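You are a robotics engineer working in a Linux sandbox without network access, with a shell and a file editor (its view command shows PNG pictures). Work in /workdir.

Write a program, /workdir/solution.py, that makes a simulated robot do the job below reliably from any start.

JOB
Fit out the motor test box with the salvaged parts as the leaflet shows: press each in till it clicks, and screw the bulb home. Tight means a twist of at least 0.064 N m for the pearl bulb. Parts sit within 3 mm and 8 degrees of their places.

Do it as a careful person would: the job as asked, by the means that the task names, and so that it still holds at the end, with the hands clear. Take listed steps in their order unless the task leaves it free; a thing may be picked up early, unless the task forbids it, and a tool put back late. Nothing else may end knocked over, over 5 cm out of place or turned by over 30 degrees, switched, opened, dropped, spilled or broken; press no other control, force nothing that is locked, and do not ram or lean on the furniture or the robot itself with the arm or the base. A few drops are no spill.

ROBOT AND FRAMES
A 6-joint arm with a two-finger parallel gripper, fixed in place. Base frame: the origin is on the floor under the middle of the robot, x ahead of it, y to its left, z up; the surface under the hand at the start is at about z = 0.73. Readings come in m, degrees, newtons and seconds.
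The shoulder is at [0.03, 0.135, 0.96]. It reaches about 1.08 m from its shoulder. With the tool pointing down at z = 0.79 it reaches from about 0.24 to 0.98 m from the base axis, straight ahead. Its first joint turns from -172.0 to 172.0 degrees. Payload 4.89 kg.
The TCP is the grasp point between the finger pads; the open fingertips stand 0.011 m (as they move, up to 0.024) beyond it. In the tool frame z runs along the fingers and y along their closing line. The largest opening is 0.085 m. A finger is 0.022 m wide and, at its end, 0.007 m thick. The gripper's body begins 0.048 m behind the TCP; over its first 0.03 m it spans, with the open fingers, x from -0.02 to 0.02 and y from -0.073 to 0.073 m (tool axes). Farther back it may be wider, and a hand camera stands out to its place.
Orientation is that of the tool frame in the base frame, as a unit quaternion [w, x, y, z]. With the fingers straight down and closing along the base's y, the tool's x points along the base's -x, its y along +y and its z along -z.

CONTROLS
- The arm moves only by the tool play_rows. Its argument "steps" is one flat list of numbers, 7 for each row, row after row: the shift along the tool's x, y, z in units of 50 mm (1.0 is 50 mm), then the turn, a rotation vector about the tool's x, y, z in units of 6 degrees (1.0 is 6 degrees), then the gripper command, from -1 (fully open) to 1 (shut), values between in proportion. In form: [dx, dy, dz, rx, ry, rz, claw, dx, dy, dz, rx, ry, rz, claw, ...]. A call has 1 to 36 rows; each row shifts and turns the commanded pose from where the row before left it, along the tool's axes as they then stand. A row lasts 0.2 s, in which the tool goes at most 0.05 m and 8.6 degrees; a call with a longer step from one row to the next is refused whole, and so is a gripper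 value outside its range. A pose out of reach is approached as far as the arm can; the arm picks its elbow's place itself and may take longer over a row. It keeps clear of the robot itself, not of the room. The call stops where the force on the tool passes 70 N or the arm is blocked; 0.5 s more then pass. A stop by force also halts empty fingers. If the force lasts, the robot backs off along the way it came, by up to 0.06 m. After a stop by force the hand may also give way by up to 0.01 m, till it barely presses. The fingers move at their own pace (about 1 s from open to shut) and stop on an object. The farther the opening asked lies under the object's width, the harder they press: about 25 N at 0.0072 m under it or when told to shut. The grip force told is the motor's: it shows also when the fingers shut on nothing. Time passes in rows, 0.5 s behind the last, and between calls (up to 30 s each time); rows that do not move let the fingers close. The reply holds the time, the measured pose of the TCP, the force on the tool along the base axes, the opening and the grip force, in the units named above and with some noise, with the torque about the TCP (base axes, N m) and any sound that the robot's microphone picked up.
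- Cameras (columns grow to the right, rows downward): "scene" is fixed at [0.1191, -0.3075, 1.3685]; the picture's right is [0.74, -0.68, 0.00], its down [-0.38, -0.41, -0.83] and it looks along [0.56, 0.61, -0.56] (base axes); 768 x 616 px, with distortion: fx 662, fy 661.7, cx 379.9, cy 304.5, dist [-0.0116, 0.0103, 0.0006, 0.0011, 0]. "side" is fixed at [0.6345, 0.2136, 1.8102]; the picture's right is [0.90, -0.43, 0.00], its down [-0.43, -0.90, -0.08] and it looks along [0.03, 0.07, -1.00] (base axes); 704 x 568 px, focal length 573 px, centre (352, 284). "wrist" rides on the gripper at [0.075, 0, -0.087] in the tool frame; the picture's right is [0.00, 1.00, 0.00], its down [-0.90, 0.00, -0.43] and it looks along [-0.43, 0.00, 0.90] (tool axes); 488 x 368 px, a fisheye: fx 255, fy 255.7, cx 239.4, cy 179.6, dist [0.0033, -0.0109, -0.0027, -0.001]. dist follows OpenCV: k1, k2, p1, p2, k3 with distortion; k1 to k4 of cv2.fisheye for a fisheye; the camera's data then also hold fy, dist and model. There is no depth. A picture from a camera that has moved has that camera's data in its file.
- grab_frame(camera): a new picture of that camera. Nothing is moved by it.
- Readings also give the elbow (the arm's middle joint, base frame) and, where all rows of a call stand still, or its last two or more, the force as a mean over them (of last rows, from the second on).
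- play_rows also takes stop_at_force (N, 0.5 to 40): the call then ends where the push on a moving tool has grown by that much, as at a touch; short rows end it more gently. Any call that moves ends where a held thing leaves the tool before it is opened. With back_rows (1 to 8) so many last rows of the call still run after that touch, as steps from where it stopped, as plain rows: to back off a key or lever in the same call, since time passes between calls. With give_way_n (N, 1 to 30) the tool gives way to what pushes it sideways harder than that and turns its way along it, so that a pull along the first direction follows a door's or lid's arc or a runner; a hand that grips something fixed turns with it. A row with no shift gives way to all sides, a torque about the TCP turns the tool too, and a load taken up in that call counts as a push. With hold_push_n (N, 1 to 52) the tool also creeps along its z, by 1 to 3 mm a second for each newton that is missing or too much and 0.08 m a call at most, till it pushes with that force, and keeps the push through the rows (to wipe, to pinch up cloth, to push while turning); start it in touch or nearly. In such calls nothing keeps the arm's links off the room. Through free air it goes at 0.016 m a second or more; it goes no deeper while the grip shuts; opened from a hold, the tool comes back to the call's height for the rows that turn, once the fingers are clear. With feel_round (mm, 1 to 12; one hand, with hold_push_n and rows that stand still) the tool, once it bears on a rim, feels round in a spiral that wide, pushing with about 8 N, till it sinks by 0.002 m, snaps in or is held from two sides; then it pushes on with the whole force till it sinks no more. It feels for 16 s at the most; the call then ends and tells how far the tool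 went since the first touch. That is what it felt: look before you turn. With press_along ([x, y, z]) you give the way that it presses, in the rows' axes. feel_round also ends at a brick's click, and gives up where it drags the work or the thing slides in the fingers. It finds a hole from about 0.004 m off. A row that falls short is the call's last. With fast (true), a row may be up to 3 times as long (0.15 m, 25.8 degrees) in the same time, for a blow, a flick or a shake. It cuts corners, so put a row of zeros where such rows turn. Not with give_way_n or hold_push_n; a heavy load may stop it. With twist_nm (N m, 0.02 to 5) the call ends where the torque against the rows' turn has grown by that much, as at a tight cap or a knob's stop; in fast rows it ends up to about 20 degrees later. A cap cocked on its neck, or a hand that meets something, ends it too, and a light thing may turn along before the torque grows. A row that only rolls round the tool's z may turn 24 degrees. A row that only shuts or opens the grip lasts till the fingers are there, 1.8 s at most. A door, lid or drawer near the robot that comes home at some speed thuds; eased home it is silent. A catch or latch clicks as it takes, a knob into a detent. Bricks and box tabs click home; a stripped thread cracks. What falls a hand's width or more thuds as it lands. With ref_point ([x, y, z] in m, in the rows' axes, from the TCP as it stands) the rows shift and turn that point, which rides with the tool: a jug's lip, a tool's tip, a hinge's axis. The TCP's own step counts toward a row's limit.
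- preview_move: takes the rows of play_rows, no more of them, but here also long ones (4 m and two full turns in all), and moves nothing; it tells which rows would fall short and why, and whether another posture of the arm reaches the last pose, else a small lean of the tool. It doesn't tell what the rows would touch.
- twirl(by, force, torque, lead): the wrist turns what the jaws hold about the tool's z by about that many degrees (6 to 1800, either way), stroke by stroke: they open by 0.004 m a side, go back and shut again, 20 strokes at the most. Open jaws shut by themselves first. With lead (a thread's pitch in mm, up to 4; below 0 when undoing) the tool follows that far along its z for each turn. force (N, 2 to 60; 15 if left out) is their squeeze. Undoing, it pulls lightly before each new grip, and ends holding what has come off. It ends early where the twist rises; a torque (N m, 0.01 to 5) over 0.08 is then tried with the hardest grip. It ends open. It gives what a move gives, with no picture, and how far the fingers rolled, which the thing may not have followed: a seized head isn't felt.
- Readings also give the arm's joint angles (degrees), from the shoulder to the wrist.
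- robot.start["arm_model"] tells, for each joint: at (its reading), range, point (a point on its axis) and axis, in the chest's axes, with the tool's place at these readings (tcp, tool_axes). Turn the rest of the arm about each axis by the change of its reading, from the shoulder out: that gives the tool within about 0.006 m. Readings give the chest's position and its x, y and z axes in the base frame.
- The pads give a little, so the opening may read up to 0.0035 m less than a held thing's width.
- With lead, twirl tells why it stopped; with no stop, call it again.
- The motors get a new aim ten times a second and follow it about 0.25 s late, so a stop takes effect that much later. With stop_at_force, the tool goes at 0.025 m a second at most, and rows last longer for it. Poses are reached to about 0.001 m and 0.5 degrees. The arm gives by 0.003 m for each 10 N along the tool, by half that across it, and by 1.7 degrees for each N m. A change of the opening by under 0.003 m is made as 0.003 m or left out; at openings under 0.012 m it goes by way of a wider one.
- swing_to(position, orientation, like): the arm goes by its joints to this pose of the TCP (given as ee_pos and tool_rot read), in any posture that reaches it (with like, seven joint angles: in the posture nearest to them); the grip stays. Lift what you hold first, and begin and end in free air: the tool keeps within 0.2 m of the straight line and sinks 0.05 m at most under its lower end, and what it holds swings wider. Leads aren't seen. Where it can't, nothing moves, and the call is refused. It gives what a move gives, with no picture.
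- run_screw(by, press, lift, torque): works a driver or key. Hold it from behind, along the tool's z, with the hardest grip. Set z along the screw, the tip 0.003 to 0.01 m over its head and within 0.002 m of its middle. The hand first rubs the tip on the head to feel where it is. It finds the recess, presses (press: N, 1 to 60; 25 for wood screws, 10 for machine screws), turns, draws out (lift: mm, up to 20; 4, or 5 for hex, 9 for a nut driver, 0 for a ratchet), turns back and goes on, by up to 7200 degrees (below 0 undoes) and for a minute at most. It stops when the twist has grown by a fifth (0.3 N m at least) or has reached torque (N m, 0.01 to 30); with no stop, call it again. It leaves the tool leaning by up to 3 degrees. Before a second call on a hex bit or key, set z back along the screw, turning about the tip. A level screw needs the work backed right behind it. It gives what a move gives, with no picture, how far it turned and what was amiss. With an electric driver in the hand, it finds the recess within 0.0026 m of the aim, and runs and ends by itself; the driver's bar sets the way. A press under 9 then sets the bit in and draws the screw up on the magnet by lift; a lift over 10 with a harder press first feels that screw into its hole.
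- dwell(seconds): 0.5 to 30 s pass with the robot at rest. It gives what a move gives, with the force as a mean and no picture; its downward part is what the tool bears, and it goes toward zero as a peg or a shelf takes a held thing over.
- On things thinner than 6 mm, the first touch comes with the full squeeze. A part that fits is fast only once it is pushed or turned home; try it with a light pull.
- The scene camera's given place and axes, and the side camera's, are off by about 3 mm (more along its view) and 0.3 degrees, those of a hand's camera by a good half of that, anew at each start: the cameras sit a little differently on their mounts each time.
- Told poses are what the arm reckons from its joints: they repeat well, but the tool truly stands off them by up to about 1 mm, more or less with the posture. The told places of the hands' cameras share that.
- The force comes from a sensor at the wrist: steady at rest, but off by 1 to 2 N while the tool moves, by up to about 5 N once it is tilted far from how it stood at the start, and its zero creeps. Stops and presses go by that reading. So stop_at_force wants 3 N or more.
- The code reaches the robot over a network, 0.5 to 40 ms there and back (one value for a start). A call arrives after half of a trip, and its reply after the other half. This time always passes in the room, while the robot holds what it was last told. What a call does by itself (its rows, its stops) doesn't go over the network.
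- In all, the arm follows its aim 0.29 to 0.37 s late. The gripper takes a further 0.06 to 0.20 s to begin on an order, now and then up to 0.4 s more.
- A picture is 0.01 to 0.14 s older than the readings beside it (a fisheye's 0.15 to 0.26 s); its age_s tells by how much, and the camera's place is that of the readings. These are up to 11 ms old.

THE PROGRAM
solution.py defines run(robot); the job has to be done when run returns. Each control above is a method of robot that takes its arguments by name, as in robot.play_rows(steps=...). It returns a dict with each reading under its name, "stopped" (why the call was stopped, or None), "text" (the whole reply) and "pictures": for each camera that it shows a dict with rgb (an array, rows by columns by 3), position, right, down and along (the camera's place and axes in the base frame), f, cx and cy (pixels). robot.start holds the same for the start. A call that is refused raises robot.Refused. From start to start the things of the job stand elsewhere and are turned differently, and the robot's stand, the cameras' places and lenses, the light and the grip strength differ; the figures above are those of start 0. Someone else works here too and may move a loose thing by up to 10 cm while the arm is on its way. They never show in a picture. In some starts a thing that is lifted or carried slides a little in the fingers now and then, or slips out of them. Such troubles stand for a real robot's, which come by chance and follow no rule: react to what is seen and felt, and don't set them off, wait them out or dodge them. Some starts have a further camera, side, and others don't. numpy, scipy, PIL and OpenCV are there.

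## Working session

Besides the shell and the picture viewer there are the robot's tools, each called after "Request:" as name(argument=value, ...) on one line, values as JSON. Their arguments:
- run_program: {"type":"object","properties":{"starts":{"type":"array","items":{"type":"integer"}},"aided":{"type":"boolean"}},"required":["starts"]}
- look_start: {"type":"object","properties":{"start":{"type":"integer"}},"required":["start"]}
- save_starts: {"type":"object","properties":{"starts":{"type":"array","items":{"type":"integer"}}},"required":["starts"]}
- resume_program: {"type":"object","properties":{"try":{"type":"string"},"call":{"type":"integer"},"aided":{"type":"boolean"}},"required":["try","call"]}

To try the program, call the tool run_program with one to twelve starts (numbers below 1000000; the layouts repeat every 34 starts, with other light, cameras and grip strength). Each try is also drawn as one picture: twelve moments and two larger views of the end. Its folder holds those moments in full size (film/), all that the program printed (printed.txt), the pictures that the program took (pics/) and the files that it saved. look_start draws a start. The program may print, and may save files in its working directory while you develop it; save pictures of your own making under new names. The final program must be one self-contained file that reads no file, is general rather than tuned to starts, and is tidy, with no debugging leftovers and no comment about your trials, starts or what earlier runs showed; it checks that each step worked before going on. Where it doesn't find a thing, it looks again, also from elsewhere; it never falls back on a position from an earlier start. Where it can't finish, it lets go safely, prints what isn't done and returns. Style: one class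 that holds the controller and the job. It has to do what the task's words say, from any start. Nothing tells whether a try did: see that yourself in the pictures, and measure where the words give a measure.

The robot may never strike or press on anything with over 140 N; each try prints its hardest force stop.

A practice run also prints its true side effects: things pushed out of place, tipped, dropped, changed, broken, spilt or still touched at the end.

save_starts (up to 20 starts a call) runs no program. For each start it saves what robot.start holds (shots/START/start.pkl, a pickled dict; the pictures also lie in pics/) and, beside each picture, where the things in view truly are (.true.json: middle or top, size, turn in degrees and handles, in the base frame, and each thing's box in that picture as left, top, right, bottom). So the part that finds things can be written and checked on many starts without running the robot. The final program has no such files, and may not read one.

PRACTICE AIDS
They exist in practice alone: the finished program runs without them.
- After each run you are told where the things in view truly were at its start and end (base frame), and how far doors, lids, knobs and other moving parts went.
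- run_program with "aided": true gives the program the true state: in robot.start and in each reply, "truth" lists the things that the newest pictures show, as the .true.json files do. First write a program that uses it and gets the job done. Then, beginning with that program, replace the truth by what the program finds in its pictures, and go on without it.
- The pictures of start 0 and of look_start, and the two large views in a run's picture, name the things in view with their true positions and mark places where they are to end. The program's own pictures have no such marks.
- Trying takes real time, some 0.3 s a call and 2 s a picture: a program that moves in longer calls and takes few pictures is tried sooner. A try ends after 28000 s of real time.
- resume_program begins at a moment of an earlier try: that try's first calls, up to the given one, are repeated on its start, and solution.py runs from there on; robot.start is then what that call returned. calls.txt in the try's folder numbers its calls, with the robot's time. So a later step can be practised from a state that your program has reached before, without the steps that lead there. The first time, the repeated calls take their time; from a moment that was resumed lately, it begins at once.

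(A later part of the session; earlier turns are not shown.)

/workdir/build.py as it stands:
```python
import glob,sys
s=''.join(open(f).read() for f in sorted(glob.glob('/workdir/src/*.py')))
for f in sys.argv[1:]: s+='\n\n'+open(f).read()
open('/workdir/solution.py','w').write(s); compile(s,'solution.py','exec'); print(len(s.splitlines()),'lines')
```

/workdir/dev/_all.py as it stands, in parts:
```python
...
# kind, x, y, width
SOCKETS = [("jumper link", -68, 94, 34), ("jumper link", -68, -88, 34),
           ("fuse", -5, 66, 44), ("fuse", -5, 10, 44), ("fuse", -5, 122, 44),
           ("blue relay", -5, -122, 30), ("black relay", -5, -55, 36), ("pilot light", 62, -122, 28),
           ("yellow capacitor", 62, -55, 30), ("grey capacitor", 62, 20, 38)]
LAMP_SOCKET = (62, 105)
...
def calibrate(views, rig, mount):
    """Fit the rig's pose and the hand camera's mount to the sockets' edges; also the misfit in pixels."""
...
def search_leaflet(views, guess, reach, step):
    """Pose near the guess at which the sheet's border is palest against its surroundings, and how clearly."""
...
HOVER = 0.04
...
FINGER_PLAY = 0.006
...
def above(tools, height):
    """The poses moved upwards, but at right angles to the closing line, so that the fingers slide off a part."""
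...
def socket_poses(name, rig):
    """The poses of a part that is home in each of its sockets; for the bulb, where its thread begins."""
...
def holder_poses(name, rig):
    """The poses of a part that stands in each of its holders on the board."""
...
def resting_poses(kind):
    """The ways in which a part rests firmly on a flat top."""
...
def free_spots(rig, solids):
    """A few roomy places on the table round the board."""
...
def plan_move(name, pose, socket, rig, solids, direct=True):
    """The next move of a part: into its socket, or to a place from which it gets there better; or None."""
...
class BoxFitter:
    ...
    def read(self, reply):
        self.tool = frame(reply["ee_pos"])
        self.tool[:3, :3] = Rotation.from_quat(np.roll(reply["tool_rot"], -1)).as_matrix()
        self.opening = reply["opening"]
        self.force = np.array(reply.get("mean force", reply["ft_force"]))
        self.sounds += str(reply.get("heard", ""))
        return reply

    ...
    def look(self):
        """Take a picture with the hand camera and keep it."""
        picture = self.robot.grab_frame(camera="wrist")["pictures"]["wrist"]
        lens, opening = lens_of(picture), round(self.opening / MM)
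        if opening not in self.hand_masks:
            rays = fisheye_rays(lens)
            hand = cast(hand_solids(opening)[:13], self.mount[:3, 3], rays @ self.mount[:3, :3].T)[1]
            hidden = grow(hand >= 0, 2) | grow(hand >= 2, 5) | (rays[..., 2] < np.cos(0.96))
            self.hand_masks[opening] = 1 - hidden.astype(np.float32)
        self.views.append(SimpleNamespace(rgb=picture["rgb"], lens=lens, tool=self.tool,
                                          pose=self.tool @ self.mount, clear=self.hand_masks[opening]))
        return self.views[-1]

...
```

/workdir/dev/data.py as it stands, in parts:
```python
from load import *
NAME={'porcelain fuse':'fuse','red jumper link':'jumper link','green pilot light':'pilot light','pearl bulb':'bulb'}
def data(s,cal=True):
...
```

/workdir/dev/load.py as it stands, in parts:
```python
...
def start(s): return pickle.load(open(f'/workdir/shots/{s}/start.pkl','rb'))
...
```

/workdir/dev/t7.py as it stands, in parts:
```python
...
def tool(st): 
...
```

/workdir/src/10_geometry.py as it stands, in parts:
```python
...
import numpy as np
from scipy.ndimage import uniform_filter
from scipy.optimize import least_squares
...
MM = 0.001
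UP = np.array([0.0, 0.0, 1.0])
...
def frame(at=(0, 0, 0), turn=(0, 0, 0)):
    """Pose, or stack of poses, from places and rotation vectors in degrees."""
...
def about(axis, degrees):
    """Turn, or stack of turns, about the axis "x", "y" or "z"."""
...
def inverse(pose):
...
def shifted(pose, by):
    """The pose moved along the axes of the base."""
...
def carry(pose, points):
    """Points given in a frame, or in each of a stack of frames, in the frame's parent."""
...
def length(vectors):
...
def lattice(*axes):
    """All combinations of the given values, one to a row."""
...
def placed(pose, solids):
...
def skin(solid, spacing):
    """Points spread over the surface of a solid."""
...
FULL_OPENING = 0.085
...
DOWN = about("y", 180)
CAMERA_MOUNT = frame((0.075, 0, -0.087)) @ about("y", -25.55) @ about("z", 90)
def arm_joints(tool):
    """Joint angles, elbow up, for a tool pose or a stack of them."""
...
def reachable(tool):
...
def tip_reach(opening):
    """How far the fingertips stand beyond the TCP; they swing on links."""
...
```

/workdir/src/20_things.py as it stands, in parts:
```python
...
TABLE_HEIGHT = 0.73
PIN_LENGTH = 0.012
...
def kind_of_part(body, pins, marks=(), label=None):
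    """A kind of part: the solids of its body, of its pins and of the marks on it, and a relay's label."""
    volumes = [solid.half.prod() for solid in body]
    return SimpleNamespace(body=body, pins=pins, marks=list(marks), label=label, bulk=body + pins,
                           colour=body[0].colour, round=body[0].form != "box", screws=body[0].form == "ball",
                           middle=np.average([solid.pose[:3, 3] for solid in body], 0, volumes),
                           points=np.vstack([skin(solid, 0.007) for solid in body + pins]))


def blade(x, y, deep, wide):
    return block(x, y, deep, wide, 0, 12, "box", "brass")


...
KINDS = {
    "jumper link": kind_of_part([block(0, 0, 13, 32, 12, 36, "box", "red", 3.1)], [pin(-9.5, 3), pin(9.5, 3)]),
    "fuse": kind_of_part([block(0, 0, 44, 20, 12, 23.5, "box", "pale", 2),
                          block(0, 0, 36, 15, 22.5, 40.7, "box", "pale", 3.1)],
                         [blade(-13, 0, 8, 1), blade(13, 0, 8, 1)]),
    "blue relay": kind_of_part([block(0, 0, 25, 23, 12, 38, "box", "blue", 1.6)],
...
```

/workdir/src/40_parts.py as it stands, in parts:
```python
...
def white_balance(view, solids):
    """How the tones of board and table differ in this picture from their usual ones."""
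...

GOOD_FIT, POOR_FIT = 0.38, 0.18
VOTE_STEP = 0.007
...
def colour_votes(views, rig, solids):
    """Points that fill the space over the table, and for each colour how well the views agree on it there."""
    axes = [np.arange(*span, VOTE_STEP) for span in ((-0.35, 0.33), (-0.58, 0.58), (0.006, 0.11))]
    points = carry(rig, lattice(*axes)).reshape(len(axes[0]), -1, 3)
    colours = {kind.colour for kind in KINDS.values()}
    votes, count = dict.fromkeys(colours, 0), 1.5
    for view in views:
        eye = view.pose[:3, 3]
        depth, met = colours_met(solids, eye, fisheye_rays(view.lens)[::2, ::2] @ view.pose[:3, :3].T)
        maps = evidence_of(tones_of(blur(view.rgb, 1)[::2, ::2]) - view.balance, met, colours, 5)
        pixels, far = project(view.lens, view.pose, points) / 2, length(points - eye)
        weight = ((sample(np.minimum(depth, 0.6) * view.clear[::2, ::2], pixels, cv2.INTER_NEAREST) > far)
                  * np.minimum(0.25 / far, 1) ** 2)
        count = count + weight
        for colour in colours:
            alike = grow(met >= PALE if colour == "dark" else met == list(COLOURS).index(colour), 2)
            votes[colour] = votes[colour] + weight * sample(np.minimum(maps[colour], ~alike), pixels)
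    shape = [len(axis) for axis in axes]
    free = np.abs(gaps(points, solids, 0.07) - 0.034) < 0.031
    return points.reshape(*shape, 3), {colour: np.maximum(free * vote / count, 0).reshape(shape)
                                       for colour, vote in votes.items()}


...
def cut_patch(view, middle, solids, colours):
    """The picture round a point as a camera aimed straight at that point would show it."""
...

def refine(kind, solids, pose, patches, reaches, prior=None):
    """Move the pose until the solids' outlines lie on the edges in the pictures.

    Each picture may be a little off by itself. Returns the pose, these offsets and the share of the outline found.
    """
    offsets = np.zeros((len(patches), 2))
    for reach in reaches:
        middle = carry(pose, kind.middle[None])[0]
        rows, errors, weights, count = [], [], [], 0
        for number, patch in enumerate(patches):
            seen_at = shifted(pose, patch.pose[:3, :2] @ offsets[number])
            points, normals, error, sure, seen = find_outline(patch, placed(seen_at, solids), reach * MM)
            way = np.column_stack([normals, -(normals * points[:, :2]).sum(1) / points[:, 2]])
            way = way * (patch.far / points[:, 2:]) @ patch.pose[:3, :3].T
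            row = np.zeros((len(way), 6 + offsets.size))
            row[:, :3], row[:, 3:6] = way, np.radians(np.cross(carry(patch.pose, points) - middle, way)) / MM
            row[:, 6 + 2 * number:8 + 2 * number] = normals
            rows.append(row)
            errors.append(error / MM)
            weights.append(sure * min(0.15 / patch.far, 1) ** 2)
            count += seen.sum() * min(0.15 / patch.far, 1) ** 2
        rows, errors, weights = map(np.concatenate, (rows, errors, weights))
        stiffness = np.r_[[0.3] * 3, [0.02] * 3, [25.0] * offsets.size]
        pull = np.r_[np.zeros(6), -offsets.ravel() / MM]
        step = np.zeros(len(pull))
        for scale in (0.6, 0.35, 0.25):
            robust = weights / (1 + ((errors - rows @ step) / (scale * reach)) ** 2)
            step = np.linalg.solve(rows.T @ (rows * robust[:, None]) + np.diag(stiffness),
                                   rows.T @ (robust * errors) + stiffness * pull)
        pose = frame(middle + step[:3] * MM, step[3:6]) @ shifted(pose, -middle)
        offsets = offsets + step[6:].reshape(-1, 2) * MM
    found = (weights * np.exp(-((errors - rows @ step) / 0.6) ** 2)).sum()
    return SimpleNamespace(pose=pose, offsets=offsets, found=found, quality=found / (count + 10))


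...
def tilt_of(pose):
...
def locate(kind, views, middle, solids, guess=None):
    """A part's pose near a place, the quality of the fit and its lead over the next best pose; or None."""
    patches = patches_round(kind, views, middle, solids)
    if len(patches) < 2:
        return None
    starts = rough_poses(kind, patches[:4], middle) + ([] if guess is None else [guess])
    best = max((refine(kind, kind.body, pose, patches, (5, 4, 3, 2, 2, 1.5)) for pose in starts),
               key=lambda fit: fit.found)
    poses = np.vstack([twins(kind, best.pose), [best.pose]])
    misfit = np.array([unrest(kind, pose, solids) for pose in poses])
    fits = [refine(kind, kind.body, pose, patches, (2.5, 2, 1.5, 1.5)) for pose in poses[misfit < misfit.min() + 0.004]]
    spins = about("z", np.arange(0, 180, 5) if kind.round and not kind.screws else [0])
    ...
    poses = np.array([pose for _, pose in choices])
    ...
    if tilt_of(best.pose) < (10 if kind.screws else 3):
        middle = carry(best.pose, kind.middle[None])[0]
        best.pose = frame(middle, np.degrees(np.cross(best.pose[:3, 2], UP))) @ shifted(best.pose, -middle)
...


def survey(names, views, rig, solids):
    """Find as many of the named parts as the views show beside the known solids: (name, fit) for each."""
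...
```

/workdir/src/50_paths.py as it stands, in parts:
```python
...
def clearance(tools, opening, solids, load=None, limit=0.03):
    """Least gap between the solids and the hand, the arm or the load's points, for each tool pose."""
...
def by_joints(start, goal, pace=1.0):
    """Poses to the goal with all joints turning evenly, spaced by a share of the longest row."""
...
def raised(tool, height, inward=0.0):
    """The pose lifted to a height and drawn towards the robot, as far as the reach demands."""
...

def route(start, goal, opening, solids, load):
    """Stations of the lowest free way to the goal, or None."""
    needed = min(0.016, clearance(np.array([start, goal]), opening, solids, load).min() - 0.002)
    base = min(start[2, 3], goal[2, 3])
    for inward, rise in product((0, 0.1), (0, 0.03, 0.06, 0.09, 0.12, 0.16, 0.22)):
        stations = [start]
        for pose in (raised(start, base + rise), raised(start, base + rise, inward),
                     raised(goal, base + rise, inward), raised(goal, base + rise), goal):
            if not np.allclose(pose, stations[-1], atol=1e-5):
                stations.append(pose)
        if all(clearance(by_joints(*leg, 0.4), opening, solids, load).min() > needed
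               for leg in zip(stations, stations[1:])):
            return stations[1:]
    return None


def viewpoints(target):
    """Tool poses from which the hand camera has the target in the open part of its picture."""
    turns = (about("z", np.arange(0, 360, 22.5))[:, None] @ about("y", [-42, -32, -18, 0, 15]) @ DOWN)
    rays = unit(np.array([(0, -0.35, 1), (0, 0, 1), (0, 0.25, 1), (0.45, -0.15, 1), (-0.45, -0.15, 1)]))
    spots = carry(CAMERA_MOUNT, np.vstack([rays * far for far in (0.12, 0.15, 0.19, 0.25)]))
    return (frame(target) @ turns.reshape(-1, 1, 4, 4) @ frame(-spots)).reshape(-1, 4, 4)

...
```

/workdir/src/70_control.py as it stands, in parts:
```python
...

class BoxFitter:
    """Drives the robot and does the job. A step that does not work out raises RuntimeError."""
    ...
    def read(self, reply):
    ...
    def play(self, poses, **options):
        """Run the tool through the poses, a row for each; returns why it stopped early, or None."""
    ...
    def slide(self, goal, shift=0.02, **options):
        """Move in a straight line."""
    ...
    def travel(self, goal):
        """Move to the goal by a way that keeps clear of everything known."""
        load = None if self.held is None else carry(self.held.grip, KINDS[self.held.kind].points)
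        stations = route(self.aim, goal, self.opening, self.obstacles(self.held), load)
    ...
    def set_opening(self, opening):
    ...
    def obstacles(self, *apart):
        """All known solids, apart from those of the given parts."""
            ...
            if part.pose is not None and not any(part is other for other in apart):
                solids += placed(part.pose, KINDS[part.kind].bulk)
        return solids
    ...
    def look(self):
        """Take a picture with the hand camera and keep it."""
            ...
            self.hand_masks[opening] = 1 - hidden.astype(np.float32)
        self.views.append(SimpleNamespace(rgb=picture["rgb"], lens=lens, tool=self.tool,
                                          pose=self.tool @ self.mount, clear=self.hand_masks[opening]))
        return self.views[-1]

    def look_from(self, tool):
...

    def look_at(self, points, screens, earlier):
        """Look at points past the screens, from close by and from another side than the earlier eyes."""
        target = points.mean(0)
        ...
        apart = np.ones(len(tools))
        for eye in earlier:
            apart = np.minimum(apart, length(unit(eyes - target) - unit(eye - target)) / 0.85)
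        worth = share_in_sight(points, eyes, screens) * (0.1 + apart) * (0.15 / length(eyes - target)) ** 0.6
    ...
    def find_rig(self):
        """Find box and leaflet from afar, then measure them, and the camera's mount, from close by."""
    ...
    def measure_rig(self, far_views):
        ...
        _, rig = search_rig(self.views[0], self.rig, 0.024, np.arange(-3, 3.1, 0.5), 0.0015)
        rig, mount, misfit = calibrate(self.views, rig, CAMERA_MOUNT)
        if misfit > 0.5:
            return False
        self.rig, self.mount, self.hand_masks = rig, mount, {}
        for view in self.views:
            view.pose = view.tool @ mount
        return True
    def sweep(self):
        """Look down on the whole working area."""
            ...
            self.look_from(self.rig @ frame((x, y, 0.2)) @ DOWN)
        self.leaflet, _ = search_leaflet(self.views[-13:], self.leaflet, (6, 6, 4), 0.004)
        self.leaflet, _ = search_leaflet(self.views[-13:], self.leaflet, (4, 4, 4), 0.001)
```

```bash
cd /workdir && python3 - <<'EOF'
s=open('src/40_parts.py').read()
s=s.replace('''def refine(kind, solids, pose, patches, reaches, prior=None):
    """Move the pose until the solids' outlines lie on the edges in the pictures.

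    Each picture may be a little off by itself. Returns the pose, these offsets and the share of the outline found.
    """
    offsets = np.zeros((len(patches), 2))
''','''def refine(kind, solids, pose, patches, reaches, tether=np.zeros((6, 6))):
    """Move the pose, against the tether's pull, until the solids' outlines lie on the edges in the pictures.

    Each picture may be a little off by itself. Returns the pose, these offsets and the share of the outline found.
    """
    offsets = np.zeros((len(patches), 2))
    moved = np.zeros(6 + offsets.size)
    stiffness = block_diag(tether, 25 * np.eye(offsets.size))
    damping = np.diag([0.3] * 3 + [0.02] * 3 + [0] * offsets.size)
''')
s=s.replace('''        stiffness = np.r_[[0.3] * 3, [0.02] * 3, [25.0] * offsets.size]
        pull = np.r_[np.zeros(6), -offsets.ravel() / MM]
        step = np.zeros(len(pull))
''','''        step = np.zeros(len(moved))
''')
s=s.replace('''robust[:, None]) + np.diag(stiffness),
                                   rows.T @ (robust * errors) + stiffness * pull)''','''robust[:, None]) + stiffness + damping,
                                   rows.T @ (robust * errors) - stiffness @ moved)''')
s=s.replace('''        offsets = offsets + step[6:].reshape(-1, 2) * MM
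''','''        moved = moved + step
        offsets = moved[6:].reshape(-1, 2) * MM
''')
s+='''
def glance(kind, view, pose, solids, tether):
    """Fit a part near the pose where it should be, in one picture."""
    patch = cut_patch(view, middle_of(kind, pose), solids, {solid.colour for solid in kind.bulk + kind.marks})
    fit = refine(kind, kind.bulk, pose, [patch], (5, 4, 3, 2, 1.5, 1.5), tether)
    fit.shift = length(carry(fit.pose, kind.points) - carry(pose, kind.points)).mean()
    return fit


'''
s=s.replace("carry(pose, kind.middle[None])[0]","middle_of(kind, pose)").replace("carry(best.pose, kind.middle[None])[0]","middle_of(kind, best.pose)")
open('src/40_parts.py','w').write(s)
s=open('src/20_things.py').read()
s=s.replace('''def blade(''','''def middle_of(kind, pose):
    return carry(pose, kind.middle[None])[0]


def blade(''')
open('src/20_things.py','w').write(s)
s=open('src/10_geometry.py').read()
s=s.replace("from scipy.ndimage","from scipy.linalg import block_diag\nfrom scipy.ndimage")
open('src/10_geometry.py','w').write(s)

s=open('src/50_paths.py').read()
a,b=s.index('def route('),s.index('def viewpoints(')
s=s[:a]+'''def route(start, goal, opening, solids, load):
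    """Stations of the lowest roomy way to the goal, or else of the freest one; None if all are blocked."""
    room = min(0.016, clearance(np.array([start, goal]), opening, solids, load).min() - 0.002)
    base = min(start[2, 3], goal[2, 3])
    best, best_gap = None, min(room, 0.004)
    for back, inward, rise in product((0, 0.05), (0, 0.1), (0, 0.03, 0.06, 0.09, 0.12, 0.16, 0.22)):
        first, last = start @ frame(-back * UP), goal @ frame(-back * UP)
        stations = [start]
        for pose in (first, raised(first, base + rise), raised(first, base + rise, inward),
                     raised(last, base + rise, inward), raised(last, base + rise), last, goal):
            if not np.allclose(pose, stations[-1], atol=1e-5):
                stations.append(pose)
        way = np.vstack([[start]] + [by_joints(*leg, 0.4) for leg in zip(stations, stations[1:])])
        gap = clearance(way, opening, solids, load).min()
        if gap > room:
            return stations[1:]
        if gap > best_gap:
            best, best_gap = stations[1:], gap
    return best


'''+s[b:]
open('src/50_paths.py','w').write(s)

s=open('src/70_control.py').read()
s=s.replace('''        self.views.append(SimpleNamespace(rgb=picture["rgb"], lens=lens, tool=self.tool,
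                                          pose=self.tool @ self.mount, clear=self.hand_masks[opening]))
        return self.views[-1]
''','''        view = SimpleNamespace(rgb=picture["rgb"], lens=lens, tool=self.tool,
                               pose=self.tool @ self.mount, clear=self.hand_masks[opening])
        view.balance = white_balance(view, self.obstacles(self.held))
        self.views.append(view)
        return view
''')
s=s.replace('''    def look_at(self, points, screens, earlier):
        """Look at points past the screens, from close by and from another side than the earlier eyes."""''','''    def look_at(self, points, screens):
        """Look at points past the screens, from close by and from another side than before."""''')
s=s.replace('''        for eye in earlier:
''','''        for eye in (view.pose[:3, 3] for view in self.views):
''')
s=s.replace('''        rig, mount, misfit = calibrate(self.views, rig, CAMERA_MOUNT)
        if misfit > 0.5:
            return False
''','''        return self.adjust(rig, self.views)

    def adjust(self, rig, views):
        """Take over the rig's pose and the camera's mount that fit the views, if any do."""
        rig, mount, misfit = calibrate(views, rig, CAMERA_MOUNT)
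        if misfit > 0.5:
            return False
''').replace('''        for view in self.views:
            view.pose = view.tool @ mount''','''        for view in views:
            view.pose = view.tool @ mount''')
s=s[:s.index("        self.leaflet, _ = search_leaflet(self.views[-13:]")]
open('src/70_control.py','w').write(s)
EOF
sed -n 1,25p dev/t12.py
cat > src/80_job.py <<'EOF'

    def find_parts(self):
        """Take stock of the loose parts."""
        self.sweep()
        self.adjust(self.rig, self.views)
        self.leaflet, _ = search_leaflet(self.views, self.leaflet, (6, 6, 4), 0.004)
        self.leaflet, _ = search_leaflet(self.views, self.leaflet, (4, 4, 4), 0.001)
        for name in KINDS:
            self.parts += [SimpleNamespace(name=name, kind=KINDS[name], home=home, pose=None, done=False)
                           for home in socket_poses(name, self.rig)]
        self.spot_missing(POOR_FIT)

    def spot_missing(self, least_quality):
        """Search the views for the parts whose places are not known."""
        missing = [part for part in self.parts if part.pose is None]
        for name, fit in survey([part.name for part in missing], self.views, self.rig, self.obstacles()):
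            if fit.quality > least_quality:
                next(part for part in missing if part.name == name and part.pose is None).pose = fit.pose

    def measure(self, part):
        """Look at a part from several sides and fit its pose; None if it is not near its last place."""
        kind, solids, pose, fit = part.kind, self.obstacles(part), part.pose, None
        self.views = []
        for count in range(1, 7):
            if fit and fit.quality > GOOD_FIT:
                self.look_at(carry(pose, kind.telltales), solids + placed(pose, kind.body))
            else:
                self.look_at(middle_of(kind, pose) + lattice((-0.01, 0.01), (-0.01, 0.01), [0]), solids)
            if count < 3 or len(self.views) < 2:
                continue
            fit = locate(kind, self.views, middle_of(kind, pose), solids, pose)
            if not fit or fit.quality < POOR_FIT:
                return None
            for stand in holder_poses(part.name, self.rig):
                if kind.round and length(fit.pose[:3, 3] - stand[:3, 3]) < 0.003 and tilt_of(fit.pose) < 4:
                    fit.pose, fit.lead = shifted(stand, fit.pose[:3, 3] - stand[:3, 3]), np.inf
            pose = fit.pose
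            if fit.quality > SURE_FIT and fit.lead > SURE_LEAD:
                break
        return fit if fit and fit.quality > GOOD_FIT else None

    def inspect(self, part):
        """Find out how a part lies now, searching for it if it has gone; tells whether its turn is certain."""
        for attempt in range(4):
            fit = None if part.pose is None else self.measure(part)
            if fit:
                part.pose = fit.pose
                return fit.lead > SURE_LEAD
            part.pose = None
            if self.views:
                self.spot_missing(GOOD_FIT)
            if part.pose is None:
                self.views = []
                self.sweep()
                self.spot_missing(POOR_FIT)
        raise RuntimeError("it was not found")

    def lies_there(self, part):
        """Check with one picture that a part is where it is thought to be."""
        fit = glance(part.kind, self.look(), part.pose, self.obstacles(part), np.diag([3, 3, 3, 1, 1, 1.0]))
        return fit.quality > POOR_FIT and fit.shift < 0.003

    # ------------------------------------------------------------ handling

    def roomy_opening(self, tool, width, solids):
        """The widest opening, up to a comfortable one, with which the fingers pass in and out at a pose."""
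        openings = width + FINGER_PLAY + np.array([0.014, 0.01, 0.006, 0.003, 0])
        way = np.array([above(tool, height) for height in (0, 0.01, 0.02, HOVER)])
        room = np.array([clearance(way, min(opening, FULL_OPENING), solids, limit=0.003).min() for opening in openings])
        return min(openings[(room > room.max() - 0.0007).argmax()], FULL_OPENING)

    def pick_up(self, part, move):
        grasp = part.pose @ move.grasp
        self.set_opening(self.roomy_opening(grasp, move.width, self.obstacles(part)))
        self.travel(above(grasp, HOVER))
        if not self.lies_there(part):
            raise RuntimeError("it has moved")
        self.slide(grasp, stop_at_force=6)
        if length(self.tool[:3, 3] - grasp[:3, 3]) > 0.0025:
            raise RuntimeError("the fingers met something")
        part.grip = inverse(self.tool) @ part.pose
        self.set_opening(move.width - 0.006 if part.kind.screws else 0)
        if abs(self.opening - move.width) > 0.003:
            self.set_opening(max(self.opening, move.width) + FINGER_PLAY)
            raise RuntimeError("the fingers did not get hold of it")
        self.held, part.width = part, self.opening
        if self.slide(shifted(self.aim, HOVER * UP), stop_at_force=15):
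            raise RuntimeError("it did not come up freely")

    def check_hold(self):
        if abs(self.opening - self.held.width) > 0.003:
            self.held.pose, self.held = None, None
            raise RuntimeError("it slipped out of the fingers")

    def check_grip(self):
        """Look how the held part sits between the fingers."""
        self.check_hold()
        self.look()

    def tool_for(self, pose, height=0.0):
        """The tool pose that puts the held part at a height over a pose."""
        return shifted(pose, height * UP) @ inverse(self.held.grip)

    def let_go(self):
        part, self.held = self.held, None
        part.pose = self.tool @ part.grip
        self.set_opening(self.roomy_opening(self.aim, self.opening, self.obstacles(part)))
        self.slide(above(self.aim, HOVER))

    def lay_down(self, pose):
        self.travel(self.tool_for(pose, HOVER))
        self.check_grip()
        self.slide(self.tool_for(pose, -0.001), 0.004, stop_at_force=4)
        self.let_go()

    def put_aside(self):
        """Set the held part down on the table, lying if the grip allows it."""
        kind, solids = self.held.kind, self.obstacles(self.held)
        rests = np.vstack([resting_poses(kind), [frame()]])
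        poses = (frame(free_spots(self.rig, solids))[:, None, None] @ about("z", np.arange(0, 360, 30))[:, None]
                 @ rests).reshape(-1, 4, 4)
        tools = self.tool_for(poses)
        free = reachable(tools) & (clearance(tools, self.opening + FINGER_PLAY, solids) > 0)
        self.lay_down(poses[np.argmax(9 * free - tools[:, 2, 2] - poses[:, 2, 2])])

    def push(self, **options):
        """Press straight down; tells whether something clicked."""
        self.sounds = ""
        self.play([self.aim] * 10, hold_push_n=PRESS_FORCE, press_along=(-self.aim[2, :3]).tolist(), **options)
        return "snap" in self.sounds

    def plug_in(self, pose):
        """Press the held part into its socket."""
        part = self.held
        self.travel(self.tool_for(pose, HOVER))
        for spin in (0, 0, -10, 10) if part.kind.round else (0, 0):
            goal = pose @ about("z", spin)
            self.slide(self.tool_for(goal, PIN_LENGTH + 0.012))
            self.check_grip()
            self.slide(self.tool_for(goal, PIN_LENGTH + 0.001), stop_at_force=5)
            clicked = self.push(feel_round=3)
            if clicked or (self.tool @ part.grip)[2, 3] < pose[2, 3] + 0.005:
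                self.let_go()
                part.pose = pose
                part.done = clicked and self.lies_there(part)
                return
        self.slide(self.tool_for(pose, HOVER))
        raise RuntimeError("it did not go into its socket")

    def straight_over(self, part, height, opening):
        """The pose, fingers down, with the most room at a height on the axis of a part's socket."""
        tools = part.home @ frame(height * UP) @ about("z", np.arange(0, 360, 15)) @ DOWN
        room = clearance(tools, opening, self.obstacles(part), limit=0.008) * reachable(tools)
        return tools[np.argmax(room / MM - np.abs(arm_joints(tools)[:, 5]))]

    def press_home(self, part):
        """Press a part that stands in its socket home with the fingertips."""
        self.set_opening(0)
        seated = self.straight_over(part, part.kind.points[:, 2].max() + tip_reach(0), 0)
        self.travel(shifted(seated, HOVER * UP))
        self.slide(seated, 0.004, stop_at_force=4)
        part.done = self.push() or self.tool[2, 3] < seated[2, 3] + 0.0015
        self.slide(shifted(seated, HOVER * UP))

    def set_bulb(self, pose):
        """Stand the held bulb in its socket."""
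        self.travel(self.tool_for(pose, HOVER))
        self.check_grip()
        self.slide(self.tool_for(pose, -0.002), 0.004, stop_at_force=4)
        if (self.tool @ self.held.grip)[2, 3] > pose[2, 3] + 0.005:
            self.play([self.aim] * 5, hold_push_n=6, press_along=(-self.aim[2, :3]).tolist(), feel_round=4)
        if (self.tool @ self.held.grip)[2, 3] > pose[2, 3] + 0.005:
            self.slide(self.tool_for(pose, HOVER))
            raise RuntimeError("it did not go into its socket")
        self.let_go()

    def screw_home(self, part):
        """Turn the bulb that stands in its socket until it is tight."""
        globe = part.kind.body[0]
        width = 2 * globe.half[0]
        height = (part.pose @ globe.pose)[2, 3] - part.home[2, 3] - 0.008 + tip_reach(width)
        self.set_opening(width + 0.014)
        grasp = self.straight_over(part, height, self.opening)
        self.travel(shifted(grasp, HOVER * UP))
        if self.slide(grasp, stop_at_force=6):
            raise RuntimeError("the fingers met something")
        for torque in (0.075, 0.11):
            reply = self.read(self.robot.twirl(by=1440, force=15, torque=torque, lead=3.6))
        self.aim, self.claw = self.tool, 1 - 2 * self.opening / FULL_OPENING
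        part.done = "torque" in str(reply["stopped"])
        self.slide(shifted(self.aim, HOVER * UP))

    # ------------------------------------------------------------ the job

    def advance(self, part):
        """Take one step with a part: to a better place, into its socket, or home."""
        self.set_opening(FULL_OPENING)
        certain = self.inspect(part)
        offset = part.pose[:3, 3] - part.home[:3, 3]
        if length(offset[:2]) < 0.004 and offset[2] < 0.008 and tilt_of(part.pose) < 15:
            return self.screw_home(part) if part.kind.screws else self.press_home(part)
        move = plan_move(part.name, part.pose, part.home, self.rig, self.obstacles(part), certain)
        if move is None:
            raise RuntimeError("the fingers cannot get at it")
        self.pick_up(part, move)
        if move.target.role == "table":
            return self.lay_down(move.target.pose)
        return self.set_bulb(move.target.pose) if part.kind.screws else self.plug_in(move.target.pose)

    def recover(self):
        """Get the hand clear and empty."""
        self.slide(raised(self.aim, self.aim[2, 3] + HOVER), stop_at_force=20)
        if self.held:
            self.check_hold()
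            self.put_aside()

    def fit(self, part):
        for _ in range(8):
            try:
                if self.troubled:
                    self.recover()
                self.troubled = False
                self.advance(part)
            except (RuntimeError, self.robot.Refused) as trouble:
                print(f"{part.name}: {trouble}")
                self.troubled = True
            if part.done:
                return

    def run(self):
        self.troubled = False
        self.find_rig()
        self.find_parts()
        for part in self.parts:
            self.fit(part)
        self.travel(raised(self.aim, TABLE_HEIGHT + 0.25, 0.05))
        print("not done:", [part.name for part in self.parts if not part.done])


def run(robot):
    cv2.setNumThreads(1)
    BoxFitter(robot).run()
EOF
python3 - <<'EOF'
s=open('/workdir/src/70_control.py').read()
s=s.replace("KINDS[self.held.kind].points","self.held.kind.points").replace("KINDS[part.kind].bulk","part.kind.bulk")
s=s.replace("class BoxFitter:","PRESS_FORCE = 28\n\n\nclass BoxFitter:")
open('/workdir/src/70_control.py','w').write(s)
s=open('/workdir/src/40_parts.py').read()
s=s.replace("GOOD_FIT, POOR_FIT = 0.38, 0.18","SURE_FIT, GOOD_FIT, POOR_FIT = 0.48, 0.38, 0.18\nSURE_LEAD = 5")
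open('/workdir/src/40_parts.py','w').write(s)
s=open('/workdir/src/20_things.py').read()
s=s.replace('''    volumes = [solid.half.prod() for solid in body]
''','''    volumes = [solid.half.prod() for solid in body]
    points = np.vstack([skin(solid, 0.007) for solid in body + pins])
    telltale_heights = (0.002, points[:, 2].max() + 0.001 if label else 0.006)
''').replace('''                           points=np.vstack([skin(solid, 0.007) for solid in body + pins]))''','''                           points=points, telltales=lattice((-0.003, 0.003), (-0.003, 0.003), telltale_heights))''')
open('/workdir/src/20_things.py','w').write(s)
EOF
```

```text
from data import *
out={}
for s in range(0,34):
    d=data(s); t0=time.time()
    P,V=colour_votes(d.views[:d.marks[0]],d.rig,d.fixed); line=''
    for col in ['dark']:
        B=blobs(P,V[col],.028); T=[t for t in d.truth if KINDS[t['kind']].colour==col]
        for m,q in B[:3]:
            e=[length(m-t['centre']) for t in T]; i=np.argmin(e)
            line+=' %.2f:%s%d'%(q,T[i]['kind'][0],e[i]*1000) if e[i]<.02 else ' (%.2f %s)'%(q,np.int32(carry(inverse(d.rig),m[None])[0]*1000))
    print(s,line.replace('0.','.'),end=';')
```

```bash
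cd /workdir && cat > dev/h_log.py <<'EOF'
import pickle,time,traceback,resource,builtins
np.set_printoptions(precision=1,suppress=True,linewidth=200)
_NAME={'porcelain fuse':'fuse','red jumper link':'jumper link','green pilot light':'pilot light','pearl bulb':'bulb'}
_H={'jumper link':36,'fuse':40.6,'blue relay':38,'black relay':40,'pilot light':46,'yellow capacitor':56,'grey capacitor':68,'bulb':71.5}
class _Spy:
    def __init__(s,r): s.r=r; s.start=r.start; s.Refused=r.Refused; s.n=0; s.t=0; s.truth=[]; s.last={}; s.pics=0
    def __getattr__(s,name):
        def call(**k):
            rep=getattr(s.r,name)(**k); s.n+=1; s.t=rep.get('time',s.t)
            if name=='grab_frame': s.truth=rep.get('truth',[]); s.pics+=1
            else:
                s.last=rep
                if rep.get('heard') or 'hold_push_n' in k or name=='twirl' or rep['stopped']:
                    _log('     ',name,{a:b for a,b in k.items() if a not in('steps','press_along')},(rep['stopped'] or '')[:70],*[(a[-11:],rep[a]) for a in('heard','the tool went since the first touch','mean force','opening','fingers rolled') if a in rep])
            return rep
        return call
def _log(*a):
    with open('log.txt','a') as f: builtins.print('[%d %.0f p%d]'%(_R.n,_R.t,_R.pics),*a,file=f)
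def print(*a): builtins.print(*a); _log('!!',*a)
def _true(part,pose):
    if pose is None: return None
    c=carry(pose,np.array([[0,0,_H[part.name]/2000]]))[0]
    T=[t for t in _R.truth if _NAME.get(t['name'],t['name'])==part.name]
    return min(T,key=lambda t:length(c-t['centre'])) if T else None
def _err(part,pose):
    t=_true(part,pose)
    if t is None: return ''
    c=carry(pose,np.array([[0,0,_H[part.name]/2000]]))[0]; yaw=np.degrees(np.arctan2(-pose[1,1],-pose[0,1])); m=360 if part.kind.label else 180
    return 'ERR %s tilt %.0f/%d yaw %.0f'%((t['centre']-c)*1000,tilt_of(pose),t['tilt'],(t['yaw']-yaw+m/2)%m-m/2)
def _plain(v): return dict(rgb=v.rgb,lens=tuple(v.lens),tool=v.tool,pose=v.pose,clear=v.clear>0,balance=v.balance)
def _state(f): return dict(rig=f.rig,leaflet=f.leaflet,mount=f.mount,aim=f.aim,tool=f.tool,claw=f.claw,opening=f.opening,parts=[{k:v for k,v in vars(p).items() if k!='kind'} for p in f.parts],held=[p is f.held for p in f.parts],truth=_R.truth,n=_R.n)
def _dump(f,tag,part,views,**k):
    pickle.dump(dict(_state(f),views=[_plain(v) for v in views],part=[p is part for p in f.parts].index(True),**k),open('%s_%03d.pkl'%(tag,_R.n),'wb'))
def _wrap(name,after=None,before=None):
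    orig=getattr(BoxFitter,name)
    def w(self,*a,**k):
        b=before(self,*a) if before else None
        r=orig(self,*a,**k)
        if after: after(self,r,*a)
        return r
    setattr(BoxFitter,name,w)
def _rigpos(f,p): return (inverse(f.rig)@p)[:3,3]*1000
_glance=glance; _G=[None]
def glance(*a,**k): _G[0]=_glance(*a,**k); return _G[0]
_wrap('advance',before=lambda f,p:(_log('==',p.name),_dump(f,'adv',p,[])))
_wrap('measure',lambda f,r,p:(_log('  measure',len(f.views),'views',r and 'q%.2f lead %.0f at %s %s'%(r.quality,r.lead,_rigpos(f,r.pose),_err(p,r.pose) or 'tilt %.0f'%tilt_of(r.pose))),len(f.views)==3 and r or _dump(f,'meas',p,f.views)))
_wrap('lies_there',lambda f,r,p:(_log('  lies_there',r,'q%.2f shift %.1f'%(_G[0].quality,_G[0].shift*1000),_err(p,p.pose)),_dump(f,'lies',p,f.views[-1:])))
_wrap('pick_up',before=lambda f,p,m:_log('  pick -> %s worth %.2f width %.0f lean %.0f,%.0f'%(m.target.role,m.worth,m.width*1000,180-tilt_of(p.pose@m.grasp),180-tilt_of(m.target.pose@m.grasp))))
def _b(f): f._g=f.held.grip
_wrap('check_grip',lambda f,r:(_log('  in hand',_err(f.held,f.tool@f._g),'' if f._g is f.held.grip else '| q%.2f shift %.1f %s'%(_G[0].quality,_G[0].shift*1000,_err(f.held,f.tool@f.held.grip))),_dump(f,'hand',f.held,f.views[-1:],grip0=f._g)),_b)
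_wrap('sweep',before=lambda f,*a:_log('  sweep'))
_wrap('spot_missing',lambda f,r,*a:_log('  missing after survey',[p.name for p in f.parts if p.pose is None]))
for _n in('press_home','screw_home','put_aside'): _wrap(_n,before=lambda f,*a,_n=_n:_log('  '+_n))
def run(robot):
    global _R
    cv2.setNumThreads(1); _R=_Spy(robot); t0=time.time()
    try: BoxFitter(_R).run()
    except Exception: print(traceback.format_exc()[-900:])
    print('sim %.0f real %.0f cpu %.0f mem %d'%(_R.t,time.time()-t0,time.process_time(),resource.getrusage(0).ru_maxrss/1024)); builtins.print(' '*1500)
EOF
python3 build.py dev/h_log.py
```

```text
1648 lines
```

Request:
run_program(starts=[3,6,18], aided=true)

```text
start 3: the program ran to its end; ended at 676 s after 306 calls; force stops 0; side effects: none; picture: runs/012_start3/film.png
truly, at the start (base frame, m): porcelain fuse middle [0.562, 0.094, 0.752], turned 170.0 degrees; porcelain fuse middle [0.435, 0.502, 0.74], turned 3.0 degrees; porcelain fuse middle [0.766, 0.087, 0.748], turned -168.0 degrees; black relay middle [0.61, 0.535, 0.764], turned -90.0 degrees; blue relay middle [0.645, 0.041, 0.761], turned 119.0 degrees; grey capacitor middle [0.539, 0.57, 0.759], turned 90.0 degrees; yellow capacitor middle [0.7, 0.105, 0.772], turned 0.0 degrees; green pilot light middle [0.413, 0.355, 0.742], turned -67.0 degrees; red jumper link middle [0.656, 0.621, 0.748], turned 135.0 degrees; red jumper link middle [0.455, 0.116, 0.748], turned 92.0 degrees; pearl bulb middle [0.7, 0.535, 0.778], turned -90.0 degrees; motor test box middle [0.62, 0.32, 0.773], turned -90.0 degrees; fittings board middle [0.61, 0.32, 0.745], turned -90.0 degrees
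truly, at the end (base frame, m): porcelain fuse middle [0.615, 0.386, 0.8], turned 90.0 degrees; porcelain fuse middle [0.615, 0.33, 0.8], turned -90.0 degrees; porcelain fuse middle [0.615, 0.442, 0.799], turned 90.0 degrees; black relay middle [0.615, 0.265, 0.799], turned -90.0 degrees; blue relay middle [0.615, 0.198, 0.798], turned -90.0 degrees; grey capacitor middle [0.682, 0.34, 0.813], turned -90.0 degrees; yellow capacitor middle [0.682, 0.265, 0.807], turned -90.0 degrees; green pilot light middle [0.682, 0.198, 0.802], turned -90.0 degrees; red jumper link middle [0.552, 0.414, 0.797], turned 90.0 degrees; red jumper link middle [0.552, 0.232, 0.797], turned -90.0 degrees; pearl bulb middle [0.682, 0.425, 0.82], turned -87.0 degrees; motor test box middle [0.62, 0.32, 0.773], turned -90.0 degrees; fittings board middle [0.61, 0.32, 0.745], turned -90.0 degrees; leaflet middle [0.878, 0.291, 0.863], turned -88.0 degrees
not done: []
sim 676 real 570 cpu 38 mem 319

start 6: the program ran to its end; ended at 687 s after 321 calls; force stops 0; side effects: none; picture: runs/012_start6/film.png
truly, at the start (base frame, m): porcelain fuse middle [0.557, -0.149, 0.752], turned -3.0 degrees; porcelain fuse middle [0.496, 0.206, 0.752], turned 7.0 degrees; porcelain fuse middle [0.557, -0.265, 0.741], turned 90.0 degrees; black relay middle [0.563, 0.263, 0.762], turned -113.0 degrees; blue relay middle [0.659, -0.193, 0.754], turned -14.0 degrees; grey capacitor middle [0.719, 0.449, 0.747], turned 173.0 degrees; yellow capacitor middle [0.729, -0.131, 0.77], turned -114.0 degrees; green pilot light middle [0.553, 0.321, 0.765], turned 34.0 degrees; red jumper link middle [0.628, 0.33, 0.76], turned 14.0 degrees; red jumper link middle [0.438, -0.169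, 0.736], turned 119.0 degrees; pearl bulb middle [0.7, 0.285, 0.778], turned -90.0 degrees
truly, at the end (base frame, m): porcelain fuse middle [0.615, 0.192, 0.799], turned -90.0 degrees; porcelain fuse middle [0.615, 0.136, 0.8], turned 90.0 degrees; porcelain fuse middle [0.615, 0.08, 0.8], turned 90.0 degrees; black relay middle [0.615, 0.015, 0.799], turned -90.0 degrees; blue relay middle [0.615, -0.052, 0.798], turned -90.0 degrees; grey capacitor middle [0.682, 0.09, 0.813], turned -89.0 degrees; yellow capacitor middle [0.682, 0.015, 0.807], turned 91.0 degrees; green pilot light middle [0.682, -0.052, 0.802], turned -90.0 degrees; red jumper link middle [0.552, 0.164, 0.797], turned -90.0 degrees; red jumper link middle [0.552, -0.018, 0.797], turned 91.0 degrees; pearl bulb middle [0.682, 0.175, 0.82], turned -88.0 degrees; motor test box middle [0.62, 0.07, 0.773], turned -90.0 degrees; fittings board middle [0.61, 0.07, 0.745], turned -90.0 degrees; leaflet middle [0.873, 0.083, 0.863], turned -90.0 degrees
not done: []
sim 687 real 585 cpu 48 mem 305

start 18: the program ran to its end; ended at 615 s after 280 calls; force stops 0; side effects: none; picture: runs/012_start18/film.png
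truly, at the start (base frame, m): porcelain fuse middle [0.61, 0.155, 0.764], turned -90.0 degrees; porcelain fuse middle [0.449, 0.566, 0.741], turned 12.0 degrees; porcelain fuse middle [0.749, 0.102, 0.752], turned -115.0 degrees; black relay middle [0.61, 0.585, 0.764], turned -90.0 degrees; blue relay middle [0.608, 0.114, 0.754], turned 135.0 degrees; grey capacitor middle [0.57, 0.708, 0.764], turned 58.0 degrees; yellow capacitor middle [0.749, 0.171, 0.77], turned -69.0 degrees; green pilot light middle [0.472, 0.507, 0.765], turned -9.0 degrees; red jumper link middle [0.764, 0.678, 0.748], turned 93.0 degrees; red jumper link middle [0.416, 0.173, 0.736], turned -153.0 degrees; pearl bulb middle [0.7, 0.585, 0.778], turned -90.0 degrees; motor test box middle [0.62, 0.37, 0.773], turned -90.0 degrees; fittings board middle [0.61, 0.37, 0.745], turned -90.0 degrees
truly, at the end (base frame, m): porcelain fuse middle [0.615, 0.436, 0.799], turned -90.0 degrees; porcelain fuse middle [0.615, 0.492, 0.8], turned 90.0 degrees; porcelain fuse middle [0.615, 0.38, 0.8], turned -90.0 degrees; black relay middle [0.615, 0.315, 0.799], turned -90.0 degrees; blue relay middle [0.616, 0.248, 0.798], turned -90.0 degrees; grey capacitor middle [0.682, 0.39, 0.813], turned 90.0 degrees; yellow capacitor middle [0.682, 0.315, 0.807], turned -92.0 degrees; green pilot light middle [0.682, 0.248, 0.802], turned -90.0 degrees; red jumper link middle [0.552, 0.282, 0.797], turned 90.0 degrees; red jumper link middle [0.552, 0.464, 0.797], turned 90.0 degrees; pearl bulb middle [0.682, 0.475, 0.82], turned -86.0 degrees; motor test box middle [0.62, 0.37, 0.773], turned -90.0 degrees; fittings board middle [0.61, 0.37, 0.745], turned -90.0 degrees; leaflet middle [0.883,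 0.368, 0.863], turned -89.0 degrees
not done: []
sim 615 real 564 cpu 41 mem 311
```

```bash
cd /workdir
cat > dev/lg.py <<'EOF'
import sys,re,glob
for f in sys.argv[1:]:
    s=open(f if f.endswith('txt') else f'/workdir/runs/{f}/log.txt').read()
    s=s.replace("play_rows {'hold_push_n': 28, 'feel_round': 3}",'PUSH').replace("play_rows ","")
    s=re.sub(r"stopped in row \d+: it sank and bears again, or is held from two sides;",'sank',s)
    s=re.sub(r"stopped in row (\d+): the force on the tool changed by as much as was \w*",r'touch\1',s)
    s=re.sub(r"\[(\d+) \d+ p\d+\] ==",r"\1==",s); s=re.sub(r"\n\[\d+ \d+ p\d+\] +"," | ",s)
    s=s.replace("('heard', ","(").replace("'first touch', ","").replace("'mean force', ","F").replace("'opening', ","").replace("0.00",".00").replace('lies_there','lies')
    s=re.sub(r" +"," ",s)
    print(s)
EOF
python3 dev/lg.py 012_start6
```

```text
[8 15 p4] sweep | missing after survey []
26== jumper link | measure 3 views q0.69 lead 100 at [ 8.1 260.2 12.1] ERR [-0. -0. -0.2] tilt 0/0 yaw 0 | pick -> socket worth 0.94 width 13 lean 0,0 | lies True q0.64 shift 0.1 ERR [-0. -0. -0.2] tilt 0/0 yaw 0 | in hand ERR [ 0.3 0.2 -0.5] tilt 0/1 yaw -0 | PUSH sank ('snap') ([-.0007, -.0003, -.0011]) (F[-0.17, 0.67, 7.39]) (0.0127) | lies True q0.59 shift 0.2 ERR [ 0. 0.3 -0.1] tilt 0/0 yaw -0
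47== jumper link | measure 3 views q0.65 lead 100 at [-166.5 -230.2 7.4] ERR [ 0.2 0.2 -1.1] tilt 91/90 yaw 0 | pick -> socket worth -0.43 width 32 lean 32,60 | lies True q0.64 shift 0.3 ERR [ 0.2 0.2 -1.1] tilt 91/90 yaw 0 | in hand ERR [-0.8 0.1 0.3] tilt 0/2 yaw -0 | PUSH sank ('snap') ([-.0004, .0005, -.0026]) (F[0.59, 0.33, 7.51]) (0.0321) | lies True q0.57 shift 0.3 ERR [ 0. 0.3 -0.1] tilt 0/0 yaw 1
68== fuse | measure 3 views q0.63 lead 100 at [-143.4 133.4 25.7] ERR [-0.5 0.6 -0.9] tilt 98/98 yaw 1 | pick -> table worth -1.12 width 44 lean 1,0 | lies True q0.60 shift 0.3 ERR [-0.5 0.6 -0.9] tilt 98/98 yaw 1 | in hand ERR [ 0.2 0. -0.4] tilt 98/98 yaw 3 | {'stop_at_force': 4} touch12 (0.044)
86== fuse | measure 3 views q0.67 lead 100 at [-114.6 -395.4 14. ] ERR [ 0.3 -0.6 -1.2] tilt 98/98 yaw -2 | pick -> socket worth -0.73 width 36 lean 68,30 | lies True q0.56 shift 0.3 ERR [ 0.3 -0.6 -1.2] tilt 98/98 yaw -2 | in hand ERR [-0.1 -1.1 0.3] tilt 0/0 yaw -0 | PUSH sank ('snap') ([-.0001, .0016, -0.0123]) (F[-1.11, 2.49, 11.76]) (0.0359) | lies True q0.50 shift 0.3 ERR [0. 0.2 0.6] tilt 0/0 yaw -0
107== fuse | measure 6 views None | missing after survey ['fuse'] | sweep | missing after survey [] | measure 3 views q0.66 lead 100 at [ -63. -315. 14.5] ERR [-0.2 0.3 -0.5] tilt 99/100 yaw -1 | pick -> socket worth -0.73 width 36 lean 39,60 | lies True q0.60 shift 0.2 ERR [-0.2 0.3 -0.5] tilt 99/100 yaw -1 | in hand ERR [-0.6 1.2 0.2] tilt 0/0 yaw -0 | PUSH sank ('snap') ([.0005, -.0015, -0.0127]) (F[-0.35, -0.24, 11.04]) (0.0359) | lies True q0.32 shift 0.5 ERR [0. 0.2 0.6] tilt 0/0 yaw -0
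158== fuse | measure 3 views q0.63 lead 100 at [ -43.3 -220.3 25.7] ERR [ 0.3 0.5 -0.9] tilt 98/98 yaw -3 | pick -> socket worth -0.80 width 44 lean 31,68 | lies True q0.50 shift 0.2 ERR [ 0.3 0.5 -0.9] tilt 98/98 yaw -3 | in hand ERR [ 0.6 -0.3 -0.2] tilt 0/0 yaw 1 | PUSH sank ('snap') ([-.0002, .0012, -0.0149]) (F[-0.19, 3.31, 12.96]) (0.044) | lies True q0.58 shift 0.3 ERR [0. 0.2 0.6] tilt 0/0 yaw -0
179== blue relay | measure 4 views q0.66 lead 100 at [ 55.8 -216.8 24.8] ERR [-0.4 -0.5 -0.9] tilt 90/90 yaw -0 | pick -> socket worth 0.16 width 23 lean 45,45 | lies True q0.64 shift 0.2 ERR [-0.4 -0.5 -0.9] tilt 90/90 yaw -0 | in hand ERR [-0.4 0.1 -0.2] tilt 0/0 yaw -0 | PUSH sank ('snap') ([.001, 0.0, -.0093]) (F[-0.13, 0.31, 10.18]) (0.0227) | lies True q0.43 shift 0.3 ERR [-0. 0.2 -0.1] tilt 0/1 yaw -0
202== black relay | measure 3 views q0.61 lead 100 at [-57.2 193. 12.3] ERR [ 0.2 0.2 -0.4] tilt 0/0 yaw -1 | pick -> socket worth 1.08 width 29 lean 0,0 | lies True q0.68 shift 0.3 ERR [ 0.2 0.2 -0.4] tilt 0/0 yaw -1 | in hand ERR [-0. 0.4 -0. ] tilt 0/0 yaw 0 | PUSH sank ('snap') ([0.0, 0.0, -.0082]) (F[-1.22, 0.72, 10.52]) (0.0289) | lies True q0.47 shift 0.3 ERR [ 0. 0.2 -0.1] tilt 0/0 yaw -0
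223== pilot light | measure 4 views q0.67 lead 12 at [-67.3 251.1 12.5] ERR [ 0.4 0.2 -0.7] tilt 0/0 yaw 0 | pick -> socket worth 0.53 width 24 lean 0,0 | lies True q0.54 shift 0.4 ERR [ 0.4 0.2 -0.7] tilt 0/0 yaw 0 | in hand ERR [ 0.3 0.1 -0.9] tilt 0/0 yaw -0 | PUSH sank ('snap') ([-.0003, -.0001, -.0092]) (F[-1.47, 0.58, 10.59]) (0.024) | lies True q0.52 shift 0.3 ERR [-0. 0.2 -0.1] tilt 0/0 yaw -0
247== yellow capacitor | measure 3 views q0.60 lead 12 at [ 107.9 -202.5 11.8] ERR [ 0.1 -0.3 0.1] tilt 0/0 yaw 1 | pick -> socket worth 1.11 width 26 lean 0,0 | lies True q0.50 shift 0.5 ERR [ 0.1 -0.3 0.1] tilt 0/0 yaw 1 | in hand ERR [-0.1 0.3 -0.1] tilt 0/1 yaw 1 | PUSH sank ('snap') ([-.0002, 0.0, -.0082]) (F[-0.67, 1.66, 10.44]) (0.0259) | lies True q0.39 shift 0.4 ERR [ 0. 0.2 -0.1] tilt 0/0 yaw 1
268== grey capacitor | measure 3 views q0.64 lead 25 at [ 94.6 345.3 17.1] ERR [ 0.1 0.2 -0.3] tilt 90/90 yaw 1 | pick -> socket worth 0.21 width 34 lean 38,52 | lies True q0.51 shift 0.6 ERR [ 0.1 0.2 -0.3] tilt 90/90 yaw 1 | in hand ERR [-0.8 0.3 -0.2] tilt 0/0 yaw 1 | PUSH sank ('snap') ([.0002, .0006, -.0096]) (F[0.22, 1.25, 10.23]) (0.0335) | lies True q0.49 shift 0.4 ERR [ 0. 0.2 -0.1] tilt 0/0 yaw 1
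289== bulb | measure 3 views q0.64 lead inf at [ 79.8 215.1 12.8] ERR [ 0.3 0.1 -0.7] tilt 0/0 yaw -0 | pick -> socket worth 0.22 width 45 lean 0,0 | lies True q0.67 shift 0.3 ERR [ 0.3 0.1 -0.7] tilt 0/0 yaw -0 | in hand ERR [ 0.2 0.1 -1.6] tilt 0/0 yaw -0 | {'stop_at_force': 4} touch12 (0.0448)
307== bulb | measure 3 views q0.51 lead 14 at [ 62. 105.3 62.2] ERR [ 0.1 -0. -1.1] tilt 0/0 yaw -1 | screw_home | twirl {'by': 1440, 'force': 15, 'torque': 0.075, 'lead': 3.6} the twist at the wrist rose to the torque asked for (F[-0.18, 0.62, 0.14]) (0.0648) ('gers rolled', 691.0) | twirl {'by': 1440, 'force': 15, 'torque': 0.11, 'lead': 3.6} the twist at the wrist rose to the torque asked for (F[0.17, 0.62, 0.09]) (0.0648) ('gers rolled', 1.0) | !! not done: [] | !! sim 687 real 585 cpu 48 mem 305
```

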